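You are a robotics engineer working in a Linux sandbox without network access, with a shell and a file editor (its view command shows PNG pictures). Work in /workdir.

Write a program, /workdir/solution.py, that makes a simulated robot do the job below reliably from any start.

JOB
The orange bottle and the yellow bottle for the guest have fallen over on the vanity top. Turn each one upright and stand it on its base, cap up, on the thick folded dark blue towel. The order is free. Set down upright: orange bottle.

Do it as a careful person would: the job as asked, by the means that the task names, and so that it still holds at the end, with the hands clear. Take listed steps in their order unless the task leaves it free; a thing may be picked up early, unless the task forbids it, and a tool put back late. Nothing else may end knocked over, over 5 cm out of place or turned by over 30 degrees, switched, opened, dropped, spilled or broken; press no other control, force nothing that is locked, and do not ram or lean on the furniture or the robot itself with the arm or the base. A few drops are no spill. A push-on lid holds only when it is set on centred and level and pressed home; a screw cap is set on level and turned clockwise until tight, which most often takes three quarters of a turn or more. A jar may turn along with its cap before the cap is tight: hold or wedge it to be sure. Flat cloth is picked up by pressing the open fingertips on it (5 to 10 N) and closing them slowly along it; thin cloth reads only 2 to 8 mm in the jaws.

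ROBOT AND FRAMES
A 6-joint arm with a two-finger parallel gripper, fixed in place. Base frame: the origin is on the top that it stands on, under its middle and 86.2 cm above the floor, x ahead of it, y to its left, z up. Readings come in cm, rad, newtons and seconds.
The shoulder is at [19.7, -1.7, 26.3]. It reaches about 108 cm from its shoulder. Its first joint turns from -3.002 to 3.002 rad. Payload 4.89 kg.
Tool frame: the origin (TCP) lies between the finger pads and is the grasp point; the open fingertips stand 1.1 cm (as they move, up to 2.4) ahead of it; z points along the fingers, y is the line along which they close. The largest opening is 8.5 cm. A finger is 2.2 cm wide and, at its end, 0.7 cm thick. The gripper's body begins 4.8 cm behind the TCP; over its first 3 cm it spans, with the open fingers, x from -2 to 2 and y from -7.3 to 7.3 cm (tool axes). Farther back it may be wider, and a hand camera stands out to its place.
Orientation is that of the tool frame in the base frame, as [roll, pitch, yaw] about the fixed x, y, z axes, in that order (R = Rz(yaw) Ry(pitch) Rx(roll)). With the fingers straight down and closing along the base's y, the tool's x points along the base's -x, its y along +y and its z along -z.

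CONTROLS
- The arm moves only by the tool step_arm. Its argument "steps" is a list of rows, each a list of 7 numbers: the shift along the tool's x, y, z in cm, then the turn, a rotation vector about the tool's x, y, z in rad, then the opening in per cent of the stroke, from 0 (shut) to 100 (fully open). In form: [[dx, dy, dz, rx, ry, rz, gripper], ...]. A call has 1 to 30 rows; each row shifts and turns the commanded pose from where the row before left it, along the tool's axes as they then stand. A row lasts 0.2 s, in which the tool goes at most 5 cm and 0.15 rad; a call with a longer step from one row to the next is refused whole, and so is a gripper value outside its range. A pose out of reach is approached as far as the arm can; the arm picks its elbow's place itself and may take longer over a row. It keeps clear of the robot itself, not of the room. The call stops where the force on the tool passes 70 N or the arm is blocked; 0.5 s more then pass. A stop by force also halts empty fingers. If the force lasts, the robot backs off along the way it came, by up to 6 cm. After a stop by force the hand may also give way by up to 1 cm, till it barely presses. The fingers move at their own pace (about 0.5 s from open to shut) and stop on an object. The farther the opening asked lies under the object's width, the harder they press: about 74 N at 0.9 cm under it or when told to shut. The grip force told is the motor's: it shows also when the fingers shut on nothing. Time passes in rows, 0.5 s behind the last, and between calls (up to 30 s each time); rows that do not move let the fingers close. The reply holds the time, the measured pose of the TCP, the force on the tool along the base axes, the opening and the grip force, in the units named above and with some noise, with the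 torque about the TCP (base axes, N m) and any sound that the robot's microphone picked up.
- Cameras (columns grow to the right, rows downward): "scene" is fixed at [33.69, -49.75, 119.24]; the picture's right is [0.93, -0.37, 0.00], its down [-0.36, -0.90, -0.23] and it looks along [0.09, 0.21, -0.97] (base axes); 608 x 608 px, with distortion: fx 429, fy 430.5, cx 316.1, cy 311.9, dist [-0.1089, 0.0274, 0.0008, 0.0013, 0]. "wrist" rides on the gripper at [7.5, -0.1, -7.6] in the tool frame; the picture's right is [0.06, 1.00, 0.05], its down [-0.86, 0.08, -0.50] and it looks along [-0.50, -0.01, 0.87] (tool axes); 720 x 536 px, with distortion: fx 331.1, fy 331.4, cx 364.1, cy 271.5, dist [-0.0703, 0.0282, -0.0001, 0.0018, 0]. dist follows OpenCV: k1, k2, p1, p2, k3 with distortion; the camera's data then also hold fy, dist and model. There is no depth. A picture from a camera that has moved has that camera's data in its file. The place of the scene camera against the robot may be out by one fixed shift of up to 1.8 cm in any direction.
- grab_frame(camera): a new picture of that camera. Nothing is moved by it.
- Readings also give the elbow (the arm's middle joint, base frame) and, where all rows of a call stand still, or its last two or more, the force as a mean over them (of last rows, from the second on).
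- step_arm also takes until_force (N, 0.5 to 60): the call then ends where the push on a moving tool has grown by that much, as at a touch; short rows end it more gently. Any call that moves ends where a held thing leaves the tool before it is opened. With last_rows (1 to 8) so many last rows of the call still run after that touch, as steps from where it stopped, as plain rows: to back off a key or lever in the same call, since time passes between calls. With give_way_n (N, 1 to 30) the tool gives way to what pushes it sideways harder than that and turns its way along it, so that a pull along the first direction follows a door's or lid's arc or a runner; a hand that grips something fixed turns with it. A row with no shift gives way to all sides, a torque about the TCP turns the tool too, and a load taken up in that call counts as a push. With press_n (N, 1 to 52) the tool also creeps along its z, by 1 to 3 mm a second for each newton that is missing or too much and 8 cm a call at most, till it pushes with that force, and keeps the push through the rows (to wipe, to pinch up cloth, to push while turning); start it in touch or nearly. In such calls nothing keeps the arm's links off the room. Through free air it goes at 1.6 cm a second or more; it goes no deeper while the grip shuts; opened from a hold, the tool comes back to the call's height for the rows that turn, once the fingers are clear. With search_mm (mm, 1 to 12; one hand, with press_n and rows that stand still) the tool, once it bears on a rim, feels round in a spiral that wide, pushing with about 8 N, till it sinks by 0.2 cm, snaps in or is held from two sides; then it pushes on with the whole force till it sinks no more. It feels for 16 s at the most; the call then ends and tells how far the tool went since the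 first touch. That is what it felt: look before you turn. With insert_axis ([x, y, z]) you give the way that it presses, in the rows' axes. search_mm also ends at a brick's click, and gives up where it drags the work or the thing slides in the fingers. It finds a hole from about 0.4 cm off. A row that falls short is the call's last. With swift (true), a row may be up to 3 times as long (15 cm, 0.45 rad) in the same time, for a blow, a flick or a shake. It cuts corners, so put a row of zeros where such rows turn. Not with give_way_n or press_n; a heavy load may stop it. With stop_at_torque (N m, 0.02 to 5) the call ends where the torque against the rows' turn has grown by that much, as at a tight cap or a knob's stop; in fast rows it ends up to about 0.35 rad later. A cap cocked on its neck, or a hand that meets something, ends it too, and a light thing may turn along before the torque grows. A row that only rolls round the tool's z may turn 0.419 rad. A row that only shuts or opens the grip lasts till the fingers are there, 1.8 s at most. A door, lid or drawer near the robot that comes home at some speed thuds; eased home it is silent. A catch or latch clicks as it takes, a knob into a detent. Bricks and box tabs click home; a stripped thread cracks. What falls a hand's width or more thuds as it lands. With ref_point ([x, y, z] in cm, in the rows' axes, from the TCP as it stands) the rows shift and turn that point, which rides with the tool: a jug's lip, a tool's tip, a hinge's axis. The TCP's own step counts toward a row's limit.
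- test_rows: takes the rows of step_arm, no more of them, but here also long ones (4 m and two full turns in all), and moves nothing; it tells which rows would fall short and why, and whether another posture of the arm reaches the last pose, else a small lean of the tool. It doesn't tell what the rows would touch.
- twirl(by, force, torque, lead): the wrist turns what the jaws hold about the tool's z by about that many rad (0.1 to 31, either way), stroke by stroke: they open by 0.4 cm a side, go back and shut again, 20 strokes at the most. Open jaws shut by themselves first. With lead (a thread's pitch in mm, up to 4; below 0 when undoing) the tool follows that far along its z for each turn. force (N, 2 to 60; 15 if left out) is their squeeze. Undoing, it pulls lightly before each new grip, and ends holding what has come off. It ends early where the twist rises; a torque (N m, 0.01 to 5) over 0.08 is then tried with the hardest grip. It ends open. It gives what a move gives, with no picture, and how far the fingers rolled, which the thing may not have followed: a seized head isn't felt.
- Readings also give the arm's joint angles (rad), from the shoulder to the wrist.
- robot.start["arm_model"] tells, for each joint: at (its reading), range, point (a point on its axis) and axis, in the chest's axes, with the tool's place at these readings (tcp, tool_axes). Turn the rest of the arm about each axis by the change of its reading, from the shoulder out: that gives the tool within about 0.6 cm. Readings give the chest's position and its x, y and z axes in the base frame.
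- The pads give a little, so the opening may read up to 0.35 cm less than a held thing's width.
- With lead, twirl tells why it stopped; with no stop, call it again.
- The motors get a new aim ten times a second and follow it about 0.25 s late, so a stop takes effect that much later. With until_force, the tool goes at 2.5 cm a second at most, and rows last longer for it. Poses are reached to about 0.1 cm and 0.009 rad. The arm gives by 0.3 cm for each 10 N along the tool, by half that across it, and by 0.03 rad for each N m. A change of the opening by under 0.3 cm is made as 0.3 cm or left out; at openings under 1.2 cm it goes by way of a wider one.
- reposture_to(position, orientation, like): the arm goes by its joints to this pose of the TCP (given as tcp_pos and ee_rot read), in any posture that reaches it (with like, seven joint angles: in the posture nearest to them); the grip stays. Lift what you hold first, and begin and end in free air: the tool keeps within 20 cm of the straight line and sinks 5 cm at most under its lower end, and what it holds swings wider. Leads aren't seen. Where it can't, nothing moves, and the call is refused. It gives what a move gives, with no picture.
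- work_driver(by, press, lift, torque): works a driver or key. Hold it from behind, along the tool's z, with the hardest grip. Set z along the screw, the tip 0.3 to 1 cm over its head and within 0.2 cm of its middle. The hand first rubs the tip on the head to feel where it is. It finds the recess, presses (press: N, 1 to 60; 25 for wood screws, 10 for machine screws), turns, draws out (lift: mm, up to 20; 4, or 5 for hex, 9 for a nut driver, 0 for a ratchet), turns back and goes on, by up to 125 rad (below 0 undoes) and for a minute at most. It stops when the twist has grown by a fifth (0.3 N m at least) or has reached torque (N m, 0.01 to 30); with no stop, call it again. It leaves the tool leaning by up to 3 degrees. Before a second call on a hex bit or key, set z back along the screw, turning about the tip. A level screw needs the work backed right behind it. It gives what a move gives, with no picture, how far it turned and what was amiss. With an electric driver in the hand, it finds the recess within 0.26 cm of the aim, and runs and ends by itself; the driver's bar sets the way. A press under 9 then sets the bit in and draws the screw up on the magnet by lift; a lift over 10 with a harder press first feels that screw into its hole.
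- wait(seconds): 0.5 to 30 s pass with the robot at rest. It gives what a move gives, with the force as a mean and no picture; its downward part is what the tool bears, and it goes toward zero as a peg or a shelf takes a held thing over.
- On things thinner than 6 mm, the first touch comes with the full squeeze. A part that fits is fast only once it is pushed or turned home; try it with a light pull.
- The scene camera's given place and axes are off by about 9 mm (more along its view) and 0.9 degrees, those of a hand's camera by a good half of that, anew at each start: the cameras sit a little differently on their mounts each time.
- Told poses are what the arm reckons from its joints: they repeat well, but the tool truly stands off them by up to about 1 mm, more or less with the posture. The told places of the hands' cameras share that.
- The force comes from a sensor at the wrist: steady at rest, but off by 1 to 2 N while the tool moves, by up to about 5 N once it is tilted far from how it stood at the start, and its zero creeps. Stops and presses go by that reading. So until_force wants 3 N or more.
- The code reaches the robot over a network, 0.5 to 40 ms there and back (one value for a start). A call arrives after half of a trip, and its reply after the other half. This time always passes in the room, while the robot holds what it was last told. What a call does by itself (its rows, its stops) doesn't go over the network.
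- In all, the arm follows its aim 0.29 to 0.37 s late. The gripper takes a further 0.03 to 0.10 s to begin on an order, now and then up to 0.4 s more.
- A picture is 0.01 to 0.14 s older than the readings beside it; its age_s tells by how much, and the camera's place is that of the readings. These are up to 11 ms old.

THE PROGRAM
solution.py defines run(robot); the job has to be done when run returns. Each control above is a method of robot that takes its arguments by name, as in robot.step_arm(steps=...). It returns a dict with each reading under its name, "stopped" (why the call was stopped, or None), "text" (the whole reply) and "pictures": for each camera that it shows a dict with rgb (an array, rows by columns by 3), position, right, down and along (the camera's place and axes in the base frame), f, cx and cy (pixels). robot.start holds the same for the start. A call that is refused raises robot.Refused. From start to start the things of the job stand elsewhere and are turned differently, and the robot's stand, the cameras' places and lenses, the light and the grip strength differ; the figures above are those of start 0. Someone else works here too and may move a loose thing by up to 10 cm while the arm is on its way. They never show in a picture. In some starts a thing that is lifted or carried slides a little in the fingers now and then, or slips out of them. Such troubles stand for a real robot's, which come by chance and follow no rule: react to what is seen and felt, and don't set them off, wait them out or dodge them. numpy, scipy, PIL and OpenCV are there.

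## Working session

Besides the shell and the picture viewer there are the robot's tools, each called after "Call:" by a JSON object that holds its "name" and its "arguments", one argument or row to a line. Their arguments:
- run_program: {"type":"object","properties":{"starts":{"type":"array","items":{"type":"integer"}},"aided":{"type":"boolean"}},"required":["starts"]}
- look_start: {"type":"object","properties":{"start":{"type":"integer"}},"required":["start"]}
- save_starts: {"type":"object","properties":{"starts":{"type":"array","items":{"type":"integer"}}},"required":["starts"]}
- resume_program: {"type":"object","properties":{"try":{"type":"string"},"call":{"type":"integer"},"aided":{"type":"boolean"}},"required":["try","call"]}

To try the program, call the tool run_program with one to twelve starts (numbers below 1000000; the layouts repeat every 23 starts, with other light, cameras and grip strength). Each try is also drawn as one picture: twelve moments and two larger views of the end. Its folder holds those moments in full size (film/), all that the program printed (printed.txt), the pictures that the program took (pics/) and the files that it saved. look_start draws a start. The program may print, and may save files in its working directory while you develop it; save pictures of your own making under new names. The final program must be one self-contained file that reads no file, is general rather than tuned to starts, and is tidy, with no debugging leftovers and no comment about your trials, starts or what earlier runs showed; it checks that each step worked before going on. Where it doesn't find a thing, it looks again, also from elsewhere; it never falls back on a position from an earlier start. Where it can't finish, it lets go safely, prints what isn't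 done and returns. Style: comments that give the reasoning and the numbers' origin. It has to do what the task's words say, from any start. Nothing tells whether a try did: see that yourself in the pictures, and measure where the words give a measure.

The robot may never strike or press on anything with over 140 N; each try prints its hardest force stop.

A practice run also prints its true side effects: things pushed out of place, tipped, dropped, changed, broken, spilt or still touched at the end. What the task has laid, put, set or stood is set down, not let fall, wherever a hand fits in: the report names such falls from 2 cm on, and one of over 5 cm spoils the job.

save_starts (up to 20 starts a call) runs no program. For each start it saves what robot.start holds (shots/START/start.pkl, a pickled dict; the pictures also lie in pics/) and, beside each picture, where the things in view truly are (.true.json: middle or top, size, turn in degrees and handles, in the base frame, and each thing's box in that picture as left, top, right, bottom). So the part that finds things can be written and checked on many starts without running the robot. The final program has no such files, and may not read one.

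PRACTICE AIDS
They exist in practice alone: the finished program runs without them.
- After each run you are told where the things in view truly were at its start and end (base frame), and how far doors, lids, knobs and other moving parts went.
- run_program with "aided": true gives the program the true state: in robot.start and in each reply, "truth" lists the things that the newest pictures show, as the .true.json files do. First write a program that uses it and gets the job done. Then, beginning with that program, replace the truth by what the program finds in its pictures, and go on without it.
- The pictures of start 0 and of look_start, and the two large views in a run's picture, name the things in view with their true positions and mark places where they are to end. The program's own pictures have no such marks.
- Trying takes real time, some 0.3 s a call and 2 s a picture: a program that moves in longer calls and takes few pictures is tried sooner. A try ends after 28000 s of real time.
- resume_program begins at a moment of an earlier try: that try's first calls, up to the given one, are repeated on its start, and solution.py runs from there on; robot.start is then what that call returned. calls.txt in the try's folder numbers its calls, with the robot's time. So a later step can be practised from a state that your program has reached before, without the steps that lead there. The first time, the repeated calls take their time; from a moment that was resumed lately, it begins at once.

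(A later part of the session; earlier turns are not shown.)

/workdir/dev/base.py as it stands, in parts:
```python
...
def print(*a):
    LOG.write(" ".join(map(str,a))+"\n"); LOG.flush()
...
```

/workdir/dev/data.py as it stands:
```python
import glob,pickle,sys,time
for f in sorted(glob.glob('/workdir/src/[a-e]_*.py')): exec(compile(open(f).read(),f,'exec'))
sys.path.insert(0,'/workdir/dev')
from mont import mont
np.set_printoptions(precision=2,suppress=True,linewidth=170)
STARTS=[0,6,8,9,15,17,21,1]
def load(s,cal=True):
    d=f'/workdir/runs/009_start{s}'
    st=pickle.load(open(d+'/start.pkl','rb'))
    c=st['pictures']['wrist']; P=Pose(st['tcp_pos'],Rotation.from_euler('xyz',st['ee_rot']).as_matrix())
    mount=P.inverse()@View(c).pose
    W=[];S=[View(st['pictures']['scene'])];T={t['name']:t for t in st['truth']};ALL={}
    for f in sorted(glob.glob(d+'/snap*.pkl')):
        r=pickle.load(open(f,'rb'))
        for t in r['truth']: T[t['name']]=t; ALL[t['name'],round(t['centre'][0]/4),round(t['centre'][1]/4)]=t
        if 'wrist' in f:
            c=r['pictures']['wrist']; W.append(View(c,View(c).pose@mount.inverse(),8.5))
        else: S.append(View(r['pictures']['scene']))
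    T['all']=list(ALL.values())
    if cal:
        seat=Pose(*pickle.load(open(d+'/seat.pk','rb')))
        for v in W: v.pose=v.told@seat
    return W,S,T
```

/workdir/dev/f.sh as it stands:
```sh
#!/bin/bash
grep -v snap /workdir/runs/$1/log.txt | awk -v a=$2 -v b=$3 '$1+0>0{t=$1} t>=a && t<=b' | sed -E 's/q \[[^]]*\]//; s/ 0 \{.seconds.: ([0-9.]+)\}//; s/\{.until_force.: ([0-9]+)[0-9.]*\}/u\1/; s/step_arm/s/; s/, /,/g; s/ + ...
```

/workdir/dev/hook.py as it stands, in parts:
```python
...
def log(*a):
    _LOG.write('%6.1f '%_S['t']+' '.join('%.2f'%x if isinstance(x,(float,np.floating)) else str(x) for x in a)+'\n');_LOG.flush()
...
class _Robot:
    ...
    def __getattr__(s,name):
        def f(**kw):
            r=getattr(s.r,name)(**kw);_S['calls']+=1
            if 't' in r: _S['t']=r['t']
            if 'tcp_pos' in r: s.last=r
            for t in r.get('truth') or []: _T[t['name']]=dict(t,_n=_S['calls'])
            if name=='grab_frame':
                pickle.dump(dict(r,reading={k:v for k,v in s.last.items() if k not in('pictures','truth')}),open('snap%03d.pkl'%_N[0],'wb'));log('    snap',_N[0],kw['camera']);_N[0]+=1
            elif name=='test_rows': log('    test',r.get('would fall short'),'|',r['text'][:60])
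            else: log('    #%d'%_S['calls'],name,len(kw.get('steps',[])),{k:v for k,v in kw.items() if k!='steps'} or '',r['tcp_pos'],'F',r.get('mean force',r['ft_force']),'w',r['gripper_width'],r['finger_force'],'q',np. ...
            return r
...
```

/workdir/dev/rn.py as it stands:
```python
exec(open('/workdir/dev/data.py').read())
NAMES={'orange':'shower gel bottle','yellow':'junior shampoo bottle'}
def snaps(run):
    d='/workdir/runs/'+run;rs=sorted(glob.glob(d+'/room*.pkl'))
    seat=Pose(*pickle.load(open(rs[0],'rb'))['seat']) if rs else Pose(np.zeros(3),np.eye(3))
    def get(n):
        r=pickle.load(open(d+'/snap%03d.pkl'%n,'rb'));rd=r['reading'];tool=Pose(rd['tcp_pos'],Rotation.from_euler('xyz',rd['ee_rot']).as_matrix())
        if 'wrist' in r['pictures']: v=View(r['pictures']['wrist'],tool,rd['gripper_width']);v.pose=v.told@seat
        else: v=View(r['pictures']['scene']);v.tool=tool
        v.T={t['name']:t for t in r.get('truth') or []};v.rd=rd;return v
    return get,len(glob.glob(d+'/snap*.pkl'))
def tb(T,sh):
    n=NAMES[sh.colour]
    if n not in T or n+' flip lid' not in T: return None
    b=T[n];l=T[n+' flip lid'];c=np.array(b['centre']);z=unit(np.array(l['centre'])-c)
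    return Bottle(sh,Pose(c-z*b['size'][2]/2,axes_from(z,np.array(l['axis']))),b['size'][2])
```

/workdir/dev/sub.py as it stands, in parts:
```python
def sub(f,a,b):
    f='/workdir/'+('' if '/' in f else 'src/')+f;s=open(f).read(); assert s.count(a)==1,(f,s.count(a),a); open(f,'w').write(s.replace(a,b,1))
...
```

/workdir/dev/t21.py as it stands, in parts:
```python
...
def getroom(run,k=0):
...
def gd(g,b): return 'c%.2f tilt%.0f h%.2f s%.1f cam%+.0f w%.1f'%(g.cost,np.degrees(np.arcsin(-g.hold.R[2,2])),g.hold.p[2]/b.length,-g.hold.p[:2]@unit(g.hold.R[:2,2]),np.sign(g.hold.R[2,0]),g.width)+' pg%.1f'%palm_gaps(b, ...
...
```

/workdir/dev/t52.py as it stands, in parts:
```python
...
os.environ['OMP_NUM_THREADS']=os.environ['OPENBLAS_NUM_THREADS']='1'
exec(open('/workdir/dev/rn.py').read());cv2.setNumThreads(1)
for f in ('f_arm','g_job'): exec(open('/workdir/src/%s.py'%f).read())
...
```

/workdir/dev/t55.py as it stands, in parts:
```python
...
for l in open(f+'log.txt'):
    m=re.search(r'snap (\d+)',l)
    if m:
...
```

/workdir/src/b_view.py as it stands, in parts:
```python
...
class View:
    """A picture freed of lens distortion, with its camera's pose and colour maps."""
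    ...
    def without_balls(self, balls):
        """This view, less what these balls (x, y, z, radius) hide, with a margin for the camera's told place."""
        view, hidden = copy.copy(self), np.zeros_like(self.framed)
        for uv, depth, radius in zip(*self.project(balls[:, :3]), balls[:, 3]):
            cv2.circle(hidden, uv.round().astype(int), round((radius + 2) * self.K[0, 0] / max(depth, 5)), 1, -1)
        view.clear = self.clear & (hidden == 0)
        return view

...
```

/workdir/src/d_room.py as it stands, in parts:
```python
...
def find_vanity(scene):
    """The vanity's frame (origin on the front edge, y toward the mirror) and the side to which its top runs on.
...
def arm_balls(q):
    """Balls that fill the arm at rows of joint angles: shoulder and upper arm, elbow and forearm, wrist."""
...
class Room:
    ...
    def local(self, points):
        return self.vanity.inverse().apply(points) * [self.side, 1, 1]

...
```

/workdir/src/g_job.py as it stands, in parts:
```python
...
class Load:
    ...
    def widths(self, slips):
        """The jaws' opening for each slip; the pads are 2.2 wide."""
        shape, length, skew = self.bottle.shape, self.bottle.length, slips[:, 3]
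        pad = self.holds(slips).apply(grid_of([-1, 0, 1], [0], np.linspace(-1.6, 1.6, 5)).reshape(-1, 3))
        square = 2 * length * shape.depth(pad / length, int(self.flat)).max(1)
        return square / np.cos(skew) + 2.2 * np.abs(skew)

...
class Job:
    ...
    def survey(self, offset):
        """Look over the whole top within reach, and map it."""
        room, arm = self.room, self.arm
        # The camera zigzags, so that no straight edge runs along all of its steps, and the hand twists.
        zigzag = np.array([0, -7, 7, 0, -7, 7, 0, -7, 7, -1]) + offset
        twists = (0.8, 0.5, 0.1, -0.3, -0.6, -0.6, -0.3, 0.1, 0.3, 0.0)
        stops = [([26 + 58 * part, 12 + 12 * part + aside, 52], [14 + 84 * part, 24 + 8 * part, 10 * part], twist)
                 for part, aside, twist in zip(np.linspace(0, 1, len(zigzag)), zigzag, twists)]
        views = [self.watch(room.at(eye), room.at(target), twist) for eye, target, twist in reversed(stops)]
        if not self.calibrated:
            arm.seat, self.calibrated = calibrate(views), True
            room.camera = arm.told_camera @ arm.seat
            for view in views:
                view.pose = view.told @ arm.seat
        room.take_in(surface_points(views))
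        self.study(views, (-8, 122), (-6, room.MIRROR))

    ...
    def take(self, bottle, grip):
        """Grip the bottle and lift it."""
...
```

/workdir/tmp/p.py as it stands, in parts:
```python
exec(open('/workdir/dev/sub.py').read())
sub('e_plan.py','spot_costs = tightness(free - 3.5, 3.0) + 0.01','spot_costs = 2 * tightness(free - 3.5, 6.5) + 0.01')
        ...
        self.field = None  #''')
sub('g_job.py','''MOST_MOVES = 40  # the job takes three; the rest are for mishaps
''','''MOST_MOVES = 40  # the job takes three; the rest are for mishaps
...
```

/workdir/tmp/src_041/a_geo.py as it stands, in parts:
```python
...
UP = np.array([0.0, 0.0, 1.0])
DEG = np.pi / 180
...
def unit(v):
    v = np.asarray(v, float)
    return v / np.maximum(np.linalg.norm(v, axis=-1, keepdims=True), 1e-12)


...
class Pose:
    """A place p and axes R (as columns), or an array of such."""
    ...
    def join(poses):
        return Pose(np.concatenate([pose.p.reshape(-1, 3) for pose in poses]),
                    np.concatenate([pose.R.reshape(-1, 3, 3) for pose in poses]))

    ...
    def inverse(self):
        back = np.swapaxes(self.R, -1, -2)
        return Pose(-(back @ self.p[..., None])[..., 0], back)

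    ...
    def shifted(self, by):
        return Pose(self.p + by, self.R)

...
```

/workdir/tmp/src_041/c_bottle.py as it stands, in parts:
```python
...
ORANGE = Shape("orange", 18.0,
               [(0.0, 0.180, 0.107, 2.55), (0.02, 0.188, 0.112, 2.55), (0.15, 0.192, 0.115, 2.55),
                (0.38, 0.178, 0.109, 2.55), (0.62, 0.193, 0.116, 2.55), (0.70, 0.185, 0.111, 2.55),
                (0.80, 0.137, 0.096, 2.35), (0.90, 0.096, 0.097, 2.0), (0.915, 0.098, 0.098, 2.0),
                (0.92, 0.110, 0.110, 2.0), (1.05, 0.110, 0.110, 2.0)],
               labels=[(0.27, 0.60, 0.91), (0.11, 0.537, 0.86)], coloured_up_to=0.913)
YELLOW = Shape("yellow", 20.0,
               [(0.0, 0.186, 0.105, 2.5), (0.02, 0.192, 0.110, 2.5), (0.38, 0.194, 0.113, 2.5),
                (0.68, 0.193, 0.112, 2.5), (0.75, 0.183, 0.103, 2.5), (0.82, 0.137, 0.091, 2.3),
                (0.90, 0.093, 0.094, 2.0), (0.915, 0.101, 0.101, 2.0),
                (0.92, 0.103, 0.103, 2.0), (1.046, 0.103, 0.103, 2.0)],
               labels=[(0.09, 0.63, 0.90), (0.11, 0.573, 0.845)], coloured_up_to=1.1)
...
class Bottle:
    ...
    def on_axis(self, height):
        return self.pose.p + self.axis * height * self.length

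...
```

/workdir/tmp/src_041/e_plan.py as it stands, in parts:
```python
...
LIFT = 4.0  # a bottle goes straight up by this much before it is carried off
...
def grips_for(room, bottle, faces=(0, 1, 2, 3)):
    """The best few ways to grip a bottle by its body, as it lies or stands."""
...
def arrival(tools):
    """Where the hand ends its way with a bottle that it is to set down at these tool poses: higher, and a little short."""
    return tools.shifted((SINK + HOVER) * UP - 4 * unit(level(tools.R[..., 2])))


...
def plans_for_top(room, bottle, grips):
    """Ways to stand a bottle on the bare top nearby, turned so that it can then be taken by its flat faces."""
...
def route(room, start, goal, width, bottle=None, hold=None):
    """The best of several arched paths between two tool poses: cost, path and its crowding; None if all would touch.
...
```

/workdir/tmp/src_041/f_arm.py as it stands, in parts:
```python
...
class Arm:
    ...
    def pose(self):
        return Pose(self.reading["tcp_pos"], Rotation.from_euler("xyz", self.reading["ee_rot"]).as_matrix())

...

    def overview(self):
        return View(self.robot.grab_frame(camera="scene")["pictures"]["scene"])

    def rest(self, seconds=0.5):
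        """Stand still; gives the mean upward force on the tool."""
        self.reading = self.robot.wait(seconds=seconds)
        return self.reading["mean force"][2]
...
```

View /workdir/tmp/a.png

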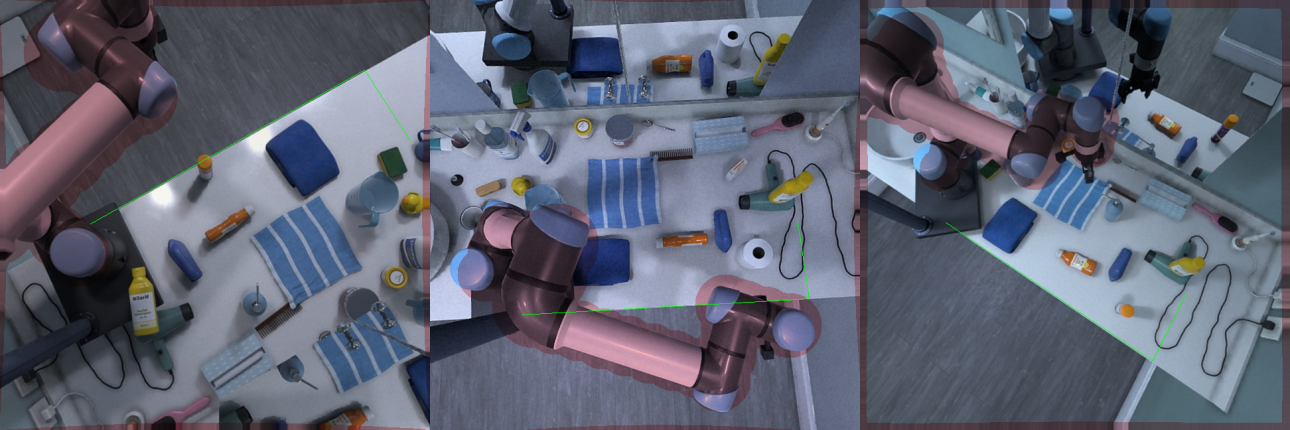

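```bash
cd /workdir && python - <<'E'
exec(open('/workdir/dev/sub.py').read())
sub('f_arm.py','''    def overview(self):
        return View(self.robot.grab_frame(camera="scene")["pictures"]["scene"])
''','''    def overview(self):
        """The scene camera's view, less the arm itself."""
        q = np.delete(self.reading["joint angles"], 2)  # the third of the seven readings is no joint of this arm
        view = View(self.robot.grab_frame(camera="scene")["pictures"]["scene"])
        return view.without_balls(np.concatenate(arm_balls(q[None]), axis=1)[0])
''')
sub('g_job.py','''        room, arm = self.room, self.arm
        # The camera zigzags''','''        room, arm = self.room, self.arm
        if self.calibrated and room.towel is None:  # the last survey may have gone the wrong way
            room.vanity, room.side = find_vanity(arm.overview())
            room.field = None
        # The camera zigzags''')
E
python dev/ew.py 042_start43 042_start44; bash dev/f.sh 042_start43 0 2000 150 | grep -n -E "close_on|check_hold|!!|choose" | head -40
```

```text
== 042_start43 
 37.9 0.00 tilt10.0 h0.420 s0.00 cam+1 w 3.78 uv [ 5.5 -33.25]  .~(-0.1,0,0) .~(-0.1,0,0) .~(-0.1,0,0) stand_on_top OK 
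 102.3 1.55 tilt40.0 h0.670 s0.00 cam-1 w 4.26 uv [2.59 2.75]  .~(2.6,-0,-0.1) .~(4.2,0.4,-0.6,-1.2) .~(4.2,0.4,-0.6,-1.2) !!145.7 'the bottle slid too far in the fingers') .~(4.6,0.9,-0.5,-2.9) LEFT put_down OK LOOK None recover OK None None None 
 308.0 0.06 tilt10.0 h0.670 s-0.80 cam+1 w 3.91 uv [-2.59 1.38]  .~(0.8,0.2,-0) .~(1.2,0.1,-0) .~(1.2,0.1,-0) .~(1.2,0.1,-0) LOOK None stand_first OK None None None
== 042_start44 
 37.1 0.11 tilt10.0 h0.420 s0.40 cam+1 w 4.47 uv [-21.62 -12.21]  . . . stand_on_top OK 
 100.4 1.14 tilt30.0 h0.720 s-0.40 cam-1 w 5.03 uv [2.84 3. ]  .~(3,1,-2.5,2.3) !!131.8 'the bottle slid too far in the fingers') LEFT put_down OK LOOK recover OK !!163.3 o way was found to move the yellow bottle') LOOK recover OK !!203.0 o way was found to move the yellow bottle') LOOK recover OK !!231.0 o way was found to move the yellow bottle') LOOK recover OK
25: 37.9 choose cost 0.00 tilt10.0 h0.420 s0.00 cam+1 w 3.78 uv [ 5.5 -33.25] yaw -168.00
32: 66.7 close_on tilt10.5 h0.423 s-0.08 cam+1 o(59,-38,3) lean 90.6 L 16.8
35: 70.1 check_hold (2s) in_hand slip(-0.1,0.0,0.0) tilt10.5 h0.417 s-0.08 cam+1 o(59,-38,7) lean 90.6 L 16.8
38: 79.2 check_hold (2s) in_hand slip(-0.1,0.0,0.0) tilt10.5 h0.417 s-0.08 cam+1 o(53,-42,17) lean 0.3 L 16.8
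41: 84.8 check_hold (2s) in_hand slip(-0.1,0.0,0.0) tilt10.5 h0.417 s-0.08 cam+1 o(55,-39,15) lean 0.2 L 16.8
59: 102.3 choose (7s) cost 1.55 tilt40.0 h0.670 s0.00 cam-1 w 4.26 uv [2.59 2.75] yaw 135.00
66: 126.3 close_on tilt39.6 h0.672 s0.03 cam-1 y(95,-53,17) lean 0.5 L 18.9
69: 129.7 check_hold (2s) in_hand slip(2.6,-0.0,-0.1) tilt39.5 h0.809 s0.06 cam-1 y(95,-53,19) lean 0.2 L 18.9
73: 140.3 check_hold (2s) in_hand slip(4.2,0.4,-0.6,-1.2) tilt39.0 h0.895 s-0.40 cam-1 y(31,-17,20) lean 4.0 L 18.9
76: 145.7 check_hold (2s) in_hand slip(4.2,0.4,-0.6,-1.2) tilt39.0 h0.895 s-0.40 cam-1 y(26,-17,21) lean 5.0 L 18.9
77: 145.7 !! stand_first Trouble('the bottle slid too far in the fingers')
81: 154.4 check_hold (2s) in_hand slip(4.6,0.9,-0.5,-2.9) tilt39.0 h0.913 s-0.90 cam-1 y(43,-33,18) lean 1.7 L 18.9
169: 308.0 choose (2s) cost 0.06 tilt10.0 h0.670 s-0.80 cam+1 w 3.91 uv [-2.59 1.38] yaw -123.75
176: 331.9 close_on tilt10.0 h0.671 s-0.83 cam+1 o(55,-39,8) lean 0.1 L 16.9
179: 335.2 check_hold (2s) in_hand slip(0.8,0.2,-0.0) tilt10.0 h0.717 s-0.99 cam+1 o(55,-39,12) lean 0.5 L 16.9
182: 342.0 check_hold (2s) in_hand slip(1.2,0.1,-0.0) tilt10.0 h0.745 s-0.95 cam+1 o(25,-25,20) lean 5.1 L 16.9
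185: 347.3 check_hold (2s) in_hand slip(1.2,0.1,-0.0) tilt10.0 h0.745 s-0.95 cam+1 o(24,-21,20) lean 5.1 L 16.9
189: 356.4 check_hold (2s) in_hand slip(1.2,0.1,-0.0) tilt10.0 h0.745 s-0.95 cam+1 o(24,-21,12) lean 5.2 L 16.9
```

```bash
cd /workdir && cat > dev/t58.py <<'E'
import re,glob,sys
# every grip: run, colour, L, width, force, hold, then slips, outcome
for d in sorted(glob.glob('runs/0[34]*_start*')):
    if d[5:8]<sys.argv[1]: continue
    try: L=open(d+'/log.txt').read().split('\n')
    except: continue
    cur=None;w=None
    for l in L:
        m=re.search(r'#(\d+) .* w (\S+) (\S+) q',l)
        if m:
            w=(float(m[2]),float(m[3]))
            if cur is not None:
                if w[0]>cur['w']+.3 and w[1]<5 or w[0]<.4:
                    cur['end']='OUT' if w[0]<.4 else ''; 
                    print(d[5:8],d.split('start')[1],cur['h'],'w%.1f F%.0f'%(cur['w'],cur['F']),'%.0fs'%(float(l[:6])-cur['t']),' '.join(cur['s']),cur['end']);cur=None
        if ' close_on ' in l and '!!' not in l:
            m=re.search(r'tilt(\S+) h(\S+) s\S+ cam(\S+) (\w)\S+ lean (\S+) L (\S+)',l)
            cur=dict(h='%s%s L%s t%.0f h%.2f c%s'%(m[4],'|' if float(m[5])<45 else '_',m[6],float(m[1]),float(m[2]),m[3][0]),w=w[0],F=w[1],s=[],t=float(l[:6]))
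        m=re.search(r'slip(\S+) ',l)
        if m and cur is not None and 'in_hand' in l:
            s=m[1].replace('.0','')
            if s!='(0,0,0)' and s not in cur['s']: cur['s'].append(s)
E
python dev/t58.py 037 | grep " y" | cut -c1-130
```

```text
037 16 y| L21.7 t40 h0.67 c- w4.9 F38 29s (1.5,0,0) (2.5,0.5,0) 
037 17 y| L17.5 t24 h0.68 c- w3.9 F52 33s  
037 18 y| L19.7 t30 h0.68 c- w4.4 F28 39s  
037 19 y| L20.1 t40 h0.67 c- w4.5 F60 29s  
037 2 y| L21.4 t39 h0.68 c+ w5.1 F75 33s  
037 20 y| L18.9 t39 h0.68 c- w4.2 F36 35s (2.5,0.5,0) 
037 21 y| L22.2 t19 h0.73 c- w5.0 F44 35s (0,0.5,0) 
037 22 y| L20.5 t30 h0.72 c- w4.6 F50 33s (0.5,0.5,0) 
038 11 y| L21.7 t29 h0.68 c- w4.9 F77 32s  
038 11 y| L21.7 t0 h0.67 c+ w4.8 F78 34s  
038 2 y| L21.4 t39 h0.67 c+ w5.1 F75 33s (2,0,0) 
038 20 y| L19.0 t39 h0.67 c- w4.2 F37 35s (1,0.5,0) 
038 21 y| L22.3 t19 h0.73 c- w5.0 F44 34s  
038 6 y| L19.9 t20 h0.68 c- w4.5 F41 33s (1,0.5,0) 
038 6 y| L20.1 t-0 h0.67 c+ w4.5 F41 28s (0.5,0.5,0) 
038 6 y| L20.1 t10 h0.67 c+ w4.5 F41 28s  
038 8 y| L20.1 t20 h0.73 c- w4.8 F46 31s  
038 8 y| L20.1 t-0 h0.67 c+ w4.5 F46 38s  
039 10 y| L21.8 t30 h0.68 c- w4.9 F46 34s  
039 11 y| L21.8 t40 h0.67 c- w4.9 F78 36s  
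039 14 y| L20.0 t29 h0.68 c- w4.5 F24 35s  
039 15 y| L20.0 t40 h0.67 c+ w4.5 F66 37s  
039 19 y| L20.0 t40 h0.68 c- w4.5 F61 41s  
039 3 y| L21.3 t20 h0.68 c- w4.8 F23 38s (1,0.2,0.5) 
039 8 y| L20.1 t30 h0.68 c- w4.8 F46 46s (-0,0.6,-0,-4.1) 
039 8 y_ L20.1 t31 h0.48 c+ w7.8 F46 31s (1.5,-0.7,-0.3,0.7) 
039 8 y| L20.2 t10 h0.67 c+ w4.5 F47 43s (2.2,0.4,-0.4,1.3) 
041 23 y| L18.8 t40 h0.68 c- w4.2 F58 57s (2.3,0,0.9) (4.4,2.2,-0.3) (4.4,2.2,-1.6,-0.7) 
041 23 y| L19.0 t10 h0.68 c+ w4.3 F58 31s  
041 24 y| L19.9 t20 h0.68 c- w4.5 F21 35s  
041 25 y| L21.3 t29 h0.68 c- w4.8 F44 36s (0,0.3,0) 
041 27 y| L17.2 t40 h0.68 c+ w4.2 F68 39s (2.5,-0.1,-0.5) (2.5,0.4,-0.2) 
041 28 y| L18.0 t30 h0.68 c- w4.0 F80 37s (0.1,0.5,-0.1) 
041 29 y| L20.1 t30 h0.67 c- w4.4 F78 37s  
041 30 y| L18.5 t40 h0.67 c+ w4.4 F42 36s (0,0.3,0) 
041 32 y| L20.5 t29 h0.73 c- w4.5 F90 35s  
041 32 y| L20.3 t9 h0.67 c+ w4.6 F89 30s  
041 32 y| L20.5 t11 h0.67 c+ w8.0 F90 34s (0.1,-0.8,-3.3,-0.8) 
041 32 y| L20.4 t10 h0.67 c+ w4.5 F88 33s  
041 35 y| L19.6 t29 h0.68 c- w4.4 F75 38s  
041 35 y| L19.6 t10 h0.67 c+ w4.6 F75 35s  
041 36 y| L20.1 t29 h0.73 c- w4.5 F56 35s  
042 31 y| L21.5 t29 h0.68 c- w4.8 F34 35s (0,0.4,0) (1.3,0.8,-0.4) 
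042 37 y| L20.1 t39 h0.73 c- w4.5 F24 36s (0.9,0.4,-0.1) 
042 38 y| L18.6 t29 h0.68 c- w4.1 F68 39s  
042 39 y| L21.8 t39 h0.68 c- w4.9 F60 34s (1.9,0.6,-0.2) (2.5,0.3,-0.2) 
042 40 y| L17.6 t25 h0.73 c- w3.9 F94 34s  
042 41 y| L19.8 t30 h0.68 c- w4.4 F28 35s  
042 43 y| L18.9 t40 h0.67 c- w4.2 F22 32s (2.6,-0,-0.1) (4.2,0.4,-0.6,-1.2) (4.6,0.9,-0.5,-2.9) OUT
042 44 y| L22.3 t29 h0.72 c- w5.0 F22 13s (3,1,-2.5,2.3) OUT
042 45 y| L20.5 t20 h0.68 c- w4.5 F92 34s (3.8,0.3,0.2,0.7) (3.9,0.4,0.3,1.3) 
042 45 y| L20.5 t5 h0.67 c+ w4.5 F93 11s (3,-0.1,-0.3) 
042 45 y| L20.5 t5 h0.68 c+ w4.5 F93 31s (0.1,0.5,-0.3) 
042 45 y_ L20.6 t30 h0.49 c- w8.0 F94 30s  
042 45 y| L20.4 t19 h0.73 c+ w4.5 F93 31s  
042 55 y| L20.5 t29 h0.73 c- w4.6 F35 37s  
042 58 y| L19.7 t29 h0.68 c- w4.4 F35 35s  
```

```bash
cd /workdir && bash dev/f.sh 042_start43 122 165 160; echo; bash dev/f.sh 042_start44 122 145 160; python dev/t58.py 037 | grep " o" | grep -E "OUT|\(([2-9])" | cut -c1-150
```

```text
 123.6 #69 s 19 u7 [94.56,-53.28,20.7] F [-0.7,3.2,1.3] w 8.48 0.20 
 124.6 #70 wait [94.57,-53.28,20.71] F [-0.57,3.08,1.15] w 8.48 0.00 
 126.3 #71 s 3 [94.56,-53.27,20.72] F [-0.31,2.99,2.47] w 4.24 21.80 
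 126.3 close_on tilt39.6 h0.672 s0.03 cam-1 y(95,-53,17) lean 0.5 L 18.9
 128.7 #73 s 7 [94.58,-53.34,24.63] F [0.0,3.0,-0.9] w 4.20 21.70 
 129.7 #74 wait [94.59,-53.34,24.63] F [-0.1,2.98,-1.05] w 4.20 21.10 
 129.7 check_hold (2s) in_hand slip(2.6,-0.0,-0.1) tilt39.5 h0.809 s0.06 cam-1 y(95,-53,19) lean 0.2 L 18.9
 138.2 #76 s 30 [30.96,-18.44,29.7] F [1.1,0.7,-3.8] w 3.96 20.90 
 139.3 #77 s 2 [30.17,-18.04,27.17] F [0.9,0.6,-3.4] w 3.96 21.40 
 140.3 #78 wait [30.17,-18.04,27.18] F [0.99,0.61,-3.39] w 3.96 20.60 
 140.3 check_hold (2s) in_hand slip(4.2,0.4,-0.6,-1.2) tilt39.0 h0.895 s-0.40 cam-1 y(31,-17,20) lean 4.0 L 18.9
 144.7 #80 s 5 u15 [25.72,-18.02,28.58] F [0.9,1.0,-4.1] w 3.96 20.70 
 145.7 #81 wait [25.71,-18.03,28.59] F [1.08,1.04,-3.97] w 3.96 21.10 
 145.7 check_hold (2s) in_hand slip(4.2,0.4,-0.6,-1.2) tilt39.0 h0.895 s-0.40 cam-1 y(26,-17,21) lean 5.0 L 18.9
 145.7 !! stand_first Trouble('the bottle slid too far in the fingers')
 150.2 #83 s 9 u15 [25.79,-18.02,32.53] F [1.0,0.9,-4.3] w 3.96 20.70 
 153.3 #84 s 11 [41.83,-33.1,25.77] F [1.0,2.8,-3.3] w 3.88 18.90 
 154.4 #85 wait [41.82,-33.1,25.79] F [1.08,2.7,-3.25] w 3.88 18.90 
 154.4 check_hold (2s) in_hand slip(4.6,0.9,-0.5,-2.9) tilt39.0 h0.913 s-0.90 cam-1 y(43,-33,18) lean 1.7 L 18.9
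 158.7 #87 s 5 u15 [38.26,-35.65,23.46] F [1.5,2.2,-1.4] w 0.00 18.10 stopped in row 5: the held thing left the tool; the commanded pose is now the measured one
 159.8 #88 wait [38.27,-35.66,23.46] F [1.41,2.4,-1.41] w 0.00 18.00 
 159.8 put_down (2s) DONE
 161.7 #89 s 3 [38.27,-35.66,23.45] F [1.41,2.41,-1.4] w 8.52 0.00 ('heard','thud')

 125.2 #65 s 17 u7 [100.51,35.13,24.79] F [1.8,0.7,1.8] w 8.53 0.10 
 126.3 #66 wait [100.51,35.13,24.79] F [1.77,0.54,1.72] w 8.53 0.00 
 127.9 #67 s 3 [100.47,35.12,24.83] F [1.38,0.55,2.98] w 4.99 22.50 
 127.9 close_on tilt29.4 h0.725 s-0.37 cam-1 y(100,35,20) lean 0.0 L 22.3
 130.8 #69 s 7 [100.58,35.14,28.63] F [1.5,1.1,-3.8] w 4.68 21.50 
 131.8 #70 wait [100.58,35.14,28.64] F [1.61,1.07,-3.81] w 4.68 21.60 
 131.8 check_hold (2s) in_hand slip(3.0,1.0,-2.5,2.3) tilt26.9 h0.860 s-1.39 cam-1 y(99,35,21) lean 3.9 L 22.3
 131.8 !! stand_first Trouble('the bottle slid too far in the fingers')
 136.2 #72 s 9 u15 [100.64,35.08,32.73] F [1.8,0.4,-3.4] w 4.71 21.10 
 141.0 #73 s 30 [59.73,23.2,28.8] F [0.6,-0.3,3.4] w 0.00 17.60 stopped in row 21: the held thing left the tool; the commanded pose is now the measured one ('he
 142.1 #74 wait [59.75,23.22,28.81] F [0.67,0.12,3.63] w 0.00 17.20 
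 142.1 put_down DONE
 143.9 #75 s 3 [59.75,23.22,28.8] F [0.67,0.11,3.66] w 8.53 0.10 
037 16 o| L19.7 t-0 h0.67 c+ w4.6 F38 30s (4,-0.5,0) (6,-0.5,0) 
037 2 o_ L19.0 t11 h0.42 c+ w6.9 F75 15s  OUT
037 2 o_ L19.1 t21 h0.42 c+ w6.9 F76 11s  OUT
037 2 o| L19.3 t5 h0.66 c+ w4.5 F74 32s (2,0.5,0) (4.5,0.5,0) 
037 20 o| L16.9 t10 h0.67 c+ w4.0 F37 8s (5,-1.5,0) OUT
037 21 o| L20.2 t10 h0.66 c+ w4.8 F43 32s (5.5,0.5,0) (5.5,0,0) 
038 2 o_ L19.0 t10 h0.42 c+ w6.9 F75 10s  OUT
038 6 o_ L17.9 t20 h0.42 c+ w6.5 F41 16s  OUT
038 6 o_ L18.1 t40 h0.42 c- w6.5 F40 14s  OUT
038 6 o_ L18.1 t10 h0.42 c+ w6.5 F41 8s  OUT
038 6 o| L18.3 t10 h0.67 c+ w4.6 F39 9s (3,-0.5,0) 
039 3 o_ L19.1 t20 h0.42 c+ w6.9 F24 8s (-0.1,0,1) OUT
039 3 o_ L19.2 t10 h0.42 c+ w7.0 F24 2s  OUT
039 3 o_ L19.2 t20 h0.42 c+ w7.0 F24 7s (-0.1,0,-0.4,0.9) OUT
039 8 o_ L18.0 t42 h0.48 c+ w6.7 F47 8s  OUT
039 8 o_ L18.1 t31 h0.42 c- w6.5 F47 2s  OUT
039 8 o_ L18.1 t40 h0.42 c- w6.8 F46 30s (2.1,0.1,-0.1,1) 
039 8 o| L18.4 t10 h0.66 c+ w4.3 F47 10s (4.4,0.1,-0.1,1.7) 
039 8 o| L18.3 t10 h0.67 c+ w4.2 F46 36s (2,0.5,0) 
039 8 o| L18.4 t10 h0.67 c+ w4.2 F46 12s (3.5,1.1,-0) 
041 23 o_ L16.9 t10 h0.42 c+ w6.2 F59 2s  OUT
041 23 o| L17.1 t5 h0.67 c+ w4.0 F59 11s (4,-0.5,-0) 
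041 27 o| L15.5 t20 h0.66 c+ w3.6 F68 10s (4.1,-0.1,0.1) 
041 30 o_ L16.3 t10 h0.42 c+ w3.8 F42 38s (6.1,-1.1,0.8) 
041 30 o| L16.5 t10 h0.67 c+ w3.9 F43 12s (5.1,-0.6,0.1) 
042 31 o| L19.7 t20 h0.66 c+ w4.6 F35 7s  OUT
042 39 o_ L19.5 t-0 h0.54 c+ w4.6 F59 9s  OUT
042 39 o| L19.6 t5 h0.67 c+ w4.6 F59 7s  OUT
042 45 o| L18.6 t10 h0.67 c+ w4.3 F93 37s (1.2,0.1,-0.1) (3,2,-0.2) (7.1,3,0.3) 
```

```bash
cd /workdir && cat > dev/t59.py <<'E'
exec(open('/workdir/dev/rn.py').read())
import re,os
# true in-hand position of the bottle axis for upright flat grips (aided runs): h, z of axis in tool frame at x=0
for d in sorted(glob.glob('runs/03[3-9]_start*')):
    run=d[5:]
    if not os.path.exists(d+'/log.txt') or not glob.glob(d+'/room*'): continue
    n=None;row=None;rows=[]
    for l in open(d+'/log.txt'):
        m=re.search(r'snap (\d+)',l)
        if m: n=int(m[1])
        if '!!' in l: continue
        if ' close_on ' in l:
            m=re.search(r'tilt(\S+) h(\S+) s\S+ cam(\S+) (\w)\S+ lean (\S+) L (\S+)',l)
            row=None
            if m and float(m[5])<20: row=['%s %s t%.0f'%(run.replace('_start','/'),m[4],float(m[1]))];sh=ORANGE if m[4]=='o' else YELLOW;rows.append(row)
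        if row and (' close_on ' in l or 'in_hand' in l):
            r=pickle.load(open(d+'/snap%03d.pkl'%n,'rb'));rd=r['reading'];tool=Pose(rd['tcp_pos'],Rotation.from_euler('xyz',rd['ee_rot']).as_matrix())
            b=tb({t['name']:t for t in r.get('truth') or []},sh)
            if b is None: continue
            h=b.pose.inverse()@tool
            s='%.2f/%.1f/%.1f'%(h.p[2]/b.length,-h.p[:2]@unit(h.R[:2,2]),rd['gripper_width'])
            if len(row)==1: row[0]+=' F%.0f'%rd['finger_force']
            if s!=row[-1]: row.append(s)
        if row and re.search(r' w 0\.[0-3]',l): row.append('OUT');row=None
    for r in rows:
        if len(r)>2: print(' '.join(r[:6]))
E
python dev/t59.py
```

```text
033/0 y t25 F72 0.67/-0.4/4.6 0.68/-0.5/4.2 0.68/-0.4/4.2 0.68/-0.5/4.2
033/0 y t-0 F73 0.67/-0.3/4.2 0.67/-0.4/4.2 OUT
033/0 y t0 F73 0.67/-0.3/4.2 0.83/-0.3/4.0 0.98/-0.3/4.0 0.98/-0.4/4.0 0.99/-0.4/4.0
033/0 y t1 F74 0.68/-0.3/4.2 0.69/-0.3/4.2 0.69/-0.7/4.2
033/0 y t5 F74 0.67/-0.4/4.2 0.67/-0.5/4.2 0.67/-0.4/4.2 0.69/-1.1/4.2 0.69/-1.2/4.2
033/0 y t-0 F73 0.68/-0.3/4.2 0.70/-1.1/4.2
033/10 y t20 F47 0.73/-0.2/4.8 0.74/-0.2/4.8
033/11 y t19 F76 0.68/0.1/4.8 0.68/0.2/4.8
033/11 y t25 F78 0.68/-0.1/4.9 0.68/-0.0/4.9 0.67/-0.0/4.9 0.68/-0.1/4.9
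033/12 y t29 F86 0.69/-0.4/4.4 0.68/-0.3/4.4 0.68/-0.4/4.4
033/12 o t10 F87 0.66/-0.6/4.2 0.67/-0.6/4.2
033/13 y t20 F43 0.73/-0.3/4.5 0.78/-0.8/4.5 0.78/-0.9/4.5
033/13 o t10 F42 0.66/-0.8/4.3 0.88/-0.9/4.1 0.89/-0.9/4.1 0.89/-1.6/4.2 0.90/-2.3/4.2
033/14 y t24 F23 0.67/-0.4/4.9 0.67/-0.4/4.8
033/14 o t5 F24 0.68/-0.8/4.2 0.67/-0.8/4.2 0.68/-0.8/4.2 0.67/-0.8/4.2
033/15 y t19 F65 0.68/-0.3/4.8 0.68/-0.2/4.8
033/15 o t20 F66 0.67/-0.6/4.2 0.67/-0.7/4.2 0.68/-0.7/4.2
033/7 y t40 F44 0.68/-0.2/4.1 0.67/-0.2/4.1 0.71/-0.6/4.1 0.71/-0.7/4.1 0.70/-0.6/4.1
033/7 y t10 F44 0.68/-1.0/4.0 0.76/-0.9/4.0 0.77/-0.9/4.0 0.76/-0.9/4.0 0.76/-1.0/4.0
033/7 y t15 F44 0.67/-0.7/4.0 0.70/-1.0/4.0 0.70/-1.1/4.0
033/7 y t10 F44 0.68/-0.9/4.0 0.71/-1.2/4.0
033/7 y t10 F43 0.67/-0.7/4.0 0.88/-0.5/3.8
034/0 y t30 F72 0.68/-0.4/4.6 0.68/-0.3/4.6 0.68/-0.6/4.3 0.68/-0.5/4.3
034/0 o t10 F73 0.67/-0.7/4.0 0.82/0.2/3.8 0.85/0.1/3.6 0.85/0.2/3.6
034/1 y t29 F94 0.69/-0.1/4.8 0.68/-0.1/4.8 0.69/-0.2/4.5 0.71/-0.3/4.5
034/1 o t10 F94 0.66/-0.7/4.2 0.66/-0.8/4.2 0.67/-0.8/4.2 0.66/-0.7/4.2
034/11 o t10 F77 0.67/-0.3/4.6 0.66/-0.3/4.6 0.67/-0.3/4.6
034/13 y t20 F42 0.69/0.2/4.5 0.85/0.4/4.3 1.03/0.5/4.5 1.02/0.4/4.5 1.02/0.5/4.5
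034/13 y t10 F43 0.69/-0.2/4.5 0.78/-0.0/4.5 0.79/-0.1/4.5
034/6 y t20 F40 0.69/-0.3/4.5 0.68/-0.3/4.5 0.75/-0.9/4.5
034/6 o t10 F40 0.66/-0.9/4.2 0.84/-0.8/3.9
034/6 o t10 F40 0.66/-0.8/4.2 0.79/-0.8/4.0
034/6 o t10 F41 0.66/-0.8/4.2 OUT
034/6 o t45 F40 0.67/0.6/4.3 0.84/-0.1/4.1
034/6 o t45 F40 0.66/0.5/4.2 0.75/0.5/4.3
034/6 o t45 F41 0.67/0.5/4.3 0.87/1.0/4.0
034/7 y t25 F43 0.67/-0.1/4.4 0.72/-1.0/4.0 0.71/-1.0/4.0 0.72/-0.9/4.0 OUT
034/7 y t15 F44 0.67/-0.8/4.0 0.72/-1.4/4.0 0.71/-1.4/4.0 0.73/-1.5/4.0
034/7 o t10 F44 0.66/-1.0/3.8 OUT
034/7 o t10 F43 0.66/-0.7/3.9 OUT
034/7 o t10 F44 0.66/-0.6/3.9 0.67/-0.6/3.9 0.66/-0.6/3.9 0.66/-1.1/3.8
034/8 y t20 F46 0.73/-0.3/4.7 0.73/-0.2/4.7 0.74/-0.2/4.5 0.73/-0.2/4.5 0.74/-0.2/4.5
034/8 o t10 F46 0.66/-0.7/4.2 0.66/-0.8/4.2 0.67/-0.8/4.2 0.66/-0.8/4.2
034/9 y t19 F68 0.68/0.1/4.6 0.74/-1.1/4.5
036/16 y t24 F39 0.67/0.5/5.3 0.82/0.6/5.0 0.85/-0.1/4.8 0.85/-0.0/4.8
036/16 o t20 F38 0.66/-0.4/4.6 0.86/-0.5/4.3 0.86/-0.4/4.3
036/6 y t19 F40 0.68/-0.2/4.5 0.88/0.1/4.2 0.94/0.4/4.1 0.94/0.3/4.1 0.94/0.4/4.1
036/6 o t10 F41 0.67/-0.7/4.2 0.69/-1.2/4.2
036/7 y t25 F43 0.67/-0.2/4.3 0.69/-0.4/4.1
036/7 y t10 F43 0.68/-0.9/4.0 0.68/-0.8/4.0 0.66/-1.2/4.0
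036/7 o t10 F42 0.66/-0.8/4.2 0.67/-0.9/4.2 0.66/-0.8/4.2 0.66/-0.9/4.2
037/16 y t40 F38 0.68/0.5/4.9 0.77/0.6/4.9 0.83/-0.2/4.8 0.83/-0.1/4.8
037/16 o t-0 F38 0.67/-0.3/4.6 0.87/0.0/4.3 0.95/-0.1/4.3
037/17 y t24 F52 0.69/-0.7/3.9 0.70/-1.2/3.9
037/17 o t9 F53 0.68/-0.5/3.7 0.67/-0.5/3.7 0.68/-0.5/3.7
037/18 y t30 F28 0.68/-0.5/4.4 0.69/-0.6/4.4 0.69/-0.5/4.4 0.68/-0.5/4.4 0.69/-0.5/4.4
037/18 o t10 F28 0.66/-0.6/4.2 0.66/-0.7/4.2
037/19 y t40 F60 0.68/0.1/4.5 0.67/0.1/4.5 0.68/0.1/4.5
037/19 o t-0 F62 0.67/-0.7/4.3 0.66/-0.7/4.3 0.66/-0.6/4.3
037/2 y t39 F75 0.68/0.6/5.1 0.68/0.6/5.0 0.69/0.6/4.9 0.68/0.6/4.9 0.69/0.7/4.9
037/2 o t5 F74 0.66/-0.8/4.5 0.78/-0.8/4.3 0.96/-0.6/4.3 0.95/-0.6/4.3
037/20 y t39 F36 0.68/0.0/4.2 0.80/0.0/4.2 0.80/-0.0/4.2
037/20 o t10 F37 0.68/-0.5/4.0 0.91/0.4/3.7 OUT
037/21 y t19 F44 0.74/0.1/5.0 0.74/0.2/5.0 0.74/-0.5/5.0
037/21 o t10 F43 0.65/-0.2/4.8 0.82/-1.4/4.4 0.94/-0.1/4.4 0.94/-0.2/4.4
037/22 y t30 F50 0.73/-0.6/4.6 0.77/-0.9/4.5
037/22 o t10 F51 0.67/-0.6/4.3 0.67/-1.4/4.3 0.67/-1.3/4.3
038/11 y t29 F77 0.69/0.2/4.9 0.68/0.2/4.9 0.68/0.1/4.9 0.69/0.1/4.9
038/11 y t0 F78 0.68/0.2/4.8 0.68/0.1/4.8 0.68/0.2/4.8 0.68/0.1/4.8
038/11 o t10 F77 0.67/-0.3/4.6 0.66/-0.3/4.6 0.67/-0.4/4.6 0.67/-0.3/4.6
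038/2 y t39 F75 0.68/0.7/5.1 0.78/0.7/5.0 0.78/0.9/4.8 0.78/0.8/4.8 0.78/0.9/4.8
038/2 o t5 F74 0.66/-0.2/4.5 0.75/-0.2/4.4 0.76/-0.2/4.4 0.76/-0.3/4.4
038/20 y t39 F37 0.68/-0.1/4.2 0.68/-0.0/4.2 0.73/-0.7/4.2 0.72/-0.7/4.2
038/20 o t9 F37 0.67/-0.5/4.0 0.67/-0.4/4.0 0.69/-0.8/4.0 0.68/-0.8/4.0 0.69/-0.8/4.0
038/21 y t19 F44 0.73/0.1/5.0 0.75/-0.1/5.0
038/21 o t5 F44 0.66/-0.2/4.8 0.66/-0.6/4.7 0.67/-0.7/4.7 0.64/-0.9/4.7
038/6 y t20 F41 0.69/-0.2/4.5 0.74/-0.7/4.5 0.75/-0.9/4.5
038/6 y t-0 F41 0.68/-0.1/4.5 0.68/-0.2/4.5 0.69/-0.3/4.5 0.68/-0.3/4.5 0.71/-0.7/4.5
038/6 y t10 F41 0.68/-0.3/4.5 0.68/-0.2/4.5 0.67/-0.3/4.5
038/6 o t10 F39 0.66/-0.7/4.6 0.88/0.7/4.0
038/6 o t10 F40 0.66/-0.8/4.2 0.66/-0.9/4.2 0.66/-0.8/4.2
038/8 y t20 F46 0.73/-0.1/4.8 0.73/-0.2/4.8 0.74/-0.3/4.8 0.74/-0.2/4.8
038/8 y t-0 F46 0.68/-0.2/4.5 0.69/-0.4/4.5
038/8 o t5 F46 0.65/-0.8/4.2 0.73/-0.8/4.2 0.75/-1.5/4.2 0.75/-1.6/4.2 0.75/-1.5/4.2
039/10 y t30 F46 0.69/0.2/4.9 0.69/0.1/4.9
039/10 o t10 F47 0.65/-0.3/4.6 0.66/-0.3/4.6
039/11 y t40 F78 0.68/0.6/4.9 0.68/0.5/4.9 0.68/0.6/4.9 0.68/0.5/4.9
039/11 o t10 F79 0.67/-0.2/4.6 0.67/-0.1/4.6 0.67/-0.2/4.6
039/14 y t29 F24 0.68/0.2/4.5 0.69/0.2/4.5 0.69/0.1/4.5
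039/14 o t10 F24 0.67/-0.7/4.2 0.66/-0.7/4.2
039/19 o t10 F61 0.67/-0.9/4.3 0.66/-0.9/4.3 0.67/-0.9/4.3 0.67/-0.8/4.3 0.66/-0.8/4.3
039/3 y t20 F23 0.68/0.1/4.8 0.74/0.1/4.8
039/3 o t5 F23 0.66/-0.4/4.5 0.66/-0.3/4.5 0.66/-0.4/4.5
039/8 y t30 F46 0.68/-0.1/4.8 0.69/-0.1/4.8 0.69/-0.2/4.8 0.69/-0.1/4.8
039/8 o t10 F47 0.66/-0.7/4.3 0.88/-0.9/4.0
039/8 o t10 F46 0.67/-0.7/4.2 0.83/-0.7/3.9
039/8 o t10 F46 0.68/-0.8/4.2 0.69/-1.1/4.2
039/8 y t10 F47 0.68/-0.2/4.5 0.80/-0.2/4.5
039/8 o t10 F46 0.66/-0.8/4.2 0.84/-1.6/3.9
039/8 o t10 F46 0.71/-0.7/4.2 0.72/-0.7/4.2 0.72/-1.7/4.2 0.72/-1.6/4.2 0.73/-1.7/4.2
```

```bash
cd /workdir && cat dev/t21.py | head -30; ls runs/042_start44/room*; cat dev/t27.py; grep -E "snap|look_round" runs/042_start44/log.txt | sed -n 20,32p | cut -c1-100
```

```text
exec(open('dev/rn.py').read())
def getroom(run,k=0):
    d=pickle.load(open(sorted(glob.glob('runs/%s/room*.pkl'%run))[k],'rb'))
    if d['towel'] is None: return getroom(run,k+1)
    r=Room.__new__(Room);r.vanity=Pose(*d['vanity']);r.side=d['side'];r.camera=Pose(*d['camera']);r.table=d['table'];r.dents=[];t=d['towel'];r.towel=Towel(Pose(*t[:2]),*t[2:])
    r.bottles={sh:Bottle(sh,Pose(*b[:2]),b[2]) for sh,b in zip((ORANGE,YELLOW),d['bottles']) if b}
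    if 'P' in d: r.take_in(d['P'])
    else: r.points=d['points']
    r.map()
    if 'bare' in d: r.bare=d['bare']
    else:
        get,_=snaps(run);r.bare=np.zeros((0,4));r.map_bare([get(n) for n in range(2,12)],r.at(grid_of(np.arange(-8,122,.5),np.arange(-6,55,.5),[r.table]))[:,:,0])
    return r
def gd(g,b): return 'c%.2f tilt%.0f h%.2f s%.1f cam%+.0f w%.1f'%(g.cost,np.degrees(np.arcsin(-g.hold.R[2,2])),g.hold.p[2]/b.length,-g.hold.p[:2]@unit(g.hold.R[:2,2]),np.sign(g.hold.R[2,0]),g.width)+' pg%.1f'%palm_gaps(b,g.hold)
if __name__=='__main__':
  for run in sys.argv[1:]:
    r=getroom(run);O,Y=r.bottles[ORANGE],r.bottles[YELLOW];t0=time.time();print(run,len(r.bare))
    def show(n,pl,b):
        global t0
        c,g,st=pl[0];print('  ',n,'%.2f'%c,gd(g,b),'uv',r.towel.pose.inverse().apply(st.p)[:2].round(1),*(lambda R:['route',R and '%.2f tight %d'%(R[2].max(),(R[2]>.3).sum())])(route(r,g.take.shifted(LIFT*UP),arrival(st@g.hold),g.width,b,g.hold)));t0=time.time();r.bottles[b.shape]=b.at(st);return b.at(st)
    O=show('top',plans_for_top(r,O,grips_for(r,O)),O)
    Y=show('1st',plans_for_first(r,Y,O),Y)
    show('2nd',plans_for_second(r,O,Y),O)
runs/042_start44/room012.pkl
runs/042_start44/room025.pkl
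runs/042_start44/room029.pkl
runs/042_start44/room033.pkl
runs/042_start44/room037.pkl
exec(open('dev/rn.py').read())
ims=[]
for a in sys.argv[1:]:
  run,c,ns=a.split(':');get,n=snaps(run);sh=ORANGE if c=='o' else YELLOW
  for k in map(int,ns.split(',')):
    v=get(k);im=v.rgb[:,:,::-1].copy();b=tb(v.T,sh)
    im[~v.clear]//=2
    cv2.drawContours(im,cv2.findContours(v.colour(sh.colour),cv2.RETR_LIST,cv2.CHAIN_APPROX_NONE)[0],-1,(255,0,255),2)
    if b:
        for u in b.outline(v)[1]: cv2.circle(im,tuple(map(int,u)),4,(0,255,0),-1)
    cv2.putText(im,'%s %d'%(run,k),(10,40),0,1,(0,0,255),2);ims.append(im)
mont(ims,'tmp/a.png',4,400)
 127.9     snap 19 wrist
 131.8     snap 20 wrist
 152.3     snap 21 wrist
 155.9     snap 22 wrist
 159.3     snap 23 wrist
 163.3     snap 24 wrist
 163.3 look_round (7s) table -0.39 towel (39.2,3.1,5.1)(24.2,18.0) None 
 193.4     snap 25 wrist
 196.8     snap 26 wrist
 199.8     snap 27 wrist
 203.0     snap 28 wrist
 203.0 look_round table -0.39 towel (39.2,3.1,5.1)(24.2,18.0) None 
 221.4     snap 29 wrist
```

```bash
cd /workdir && python dev/t27.py 042_start44:y:21,22,24 && cat > /tmp/q.py <<'E'
exec(open('dev/t21.py').read().split("if __name__")[0])
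r=getroom('042_start44',1);Y=r.bottles[YELLOW];print(Y.middle,Y.lean/DEG,Y.length,Y.pose.R.T@UP,r.local(Y.on_axis(0)),r.local(Y.on_axis(1)))
print([ (h,Y.widths(h*Y.length)) for h in (.42,.68,.8,.85,.92)])
G=grips_for(r,Y)
for g in G: print(gd(g,Y))
P=plans_for_top(r,Y,G);print(len(P),[ '%.2f'%p[0] for p in P[:10]])
for c,g,st in P[:6]:
    R=route(r,g.take.shifted(LIFT*UP),arrival(st@g.hold),g.width,Y,g.hold);print(gd(g,Y),R and R[0])
E
python /tmp/q.py; grep -E "test" runs/042_start44/log.txt | tail -3 | cut -c1-200
```

```text
[62.05 42.97  2.32] 90.08373448985101 22.498746804481186 [ 0. -1. -0.] [55.41 41.84  2.34] [64.41 62.46  2.3 ]
[(0.42, array([8.73, 5.08])), (0.68, array([8.7 , 5.06])), (0.8, array([8.31, 4.69])), (0.85, array([7.09, 4.37])), (0.92, array([4.84, 4.63]))]
c93.02 tilt0 h0.92 s0.0 cam-1 w4.8 pg2.5
c127.23 tilt0 h0.92 s0.0 cam+1 w4.8 pg2.5
c132.19 tilt10 h0.92 s0.4 cam-1 w4.8 pg2.5
c152.46 tilt10 h0.92 s0.4 cam+1 w4.8 pg2.5
c185.54 tilt20 h0.92 s0.4 cam-1 w4.8 pg2.2
c185.54 tilt20 h0.92 s0.4 cam+1 w4.8 pg2.2
77 ['94.84', '111.63', '126.18', '128.29', '129.33', '132.82', '133.14', '134.22', '134.27', '137.75']
c93.02 tilt0 h0.92 s0.0 cam-1 w4.8 pg2.5 None
c93.02 tilt0 h0.92 s0.0 cam-1 w4.8 pg2.5 None
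c93.02 tilt0 h0.92 s0.0 cam-1 w4.8 pg2.5 None
c127.23 tilt0 h0.92 s0.0 cam+1 w4.8 pg2.5 None
c127.23 tilt0 h0.92 s0.0 cam+1 w4.8 pg2.5 None
c132.19 tilt10 h0.92 s0.4 cam-1 w4.8 pg2.5 None
 100.4     test row 19, 20, 21, 22, 23, 24, 25, 26, 27, 28 (row 19: the arm would meet the robot's body; short by 0.4 cm and 0.0 rad; another posture of the arm reaches the last pose) | would fall sho
 100.4     test row 21, 22, 23, 24, 25, 26, 27, 28 (row 21: the arm would meet the robot's body; short by 5.1 cm and 0.087 rad; another posture of the arm reaches the last pose) | would fall short: ro
 100.4     test None | every row is in reach
```

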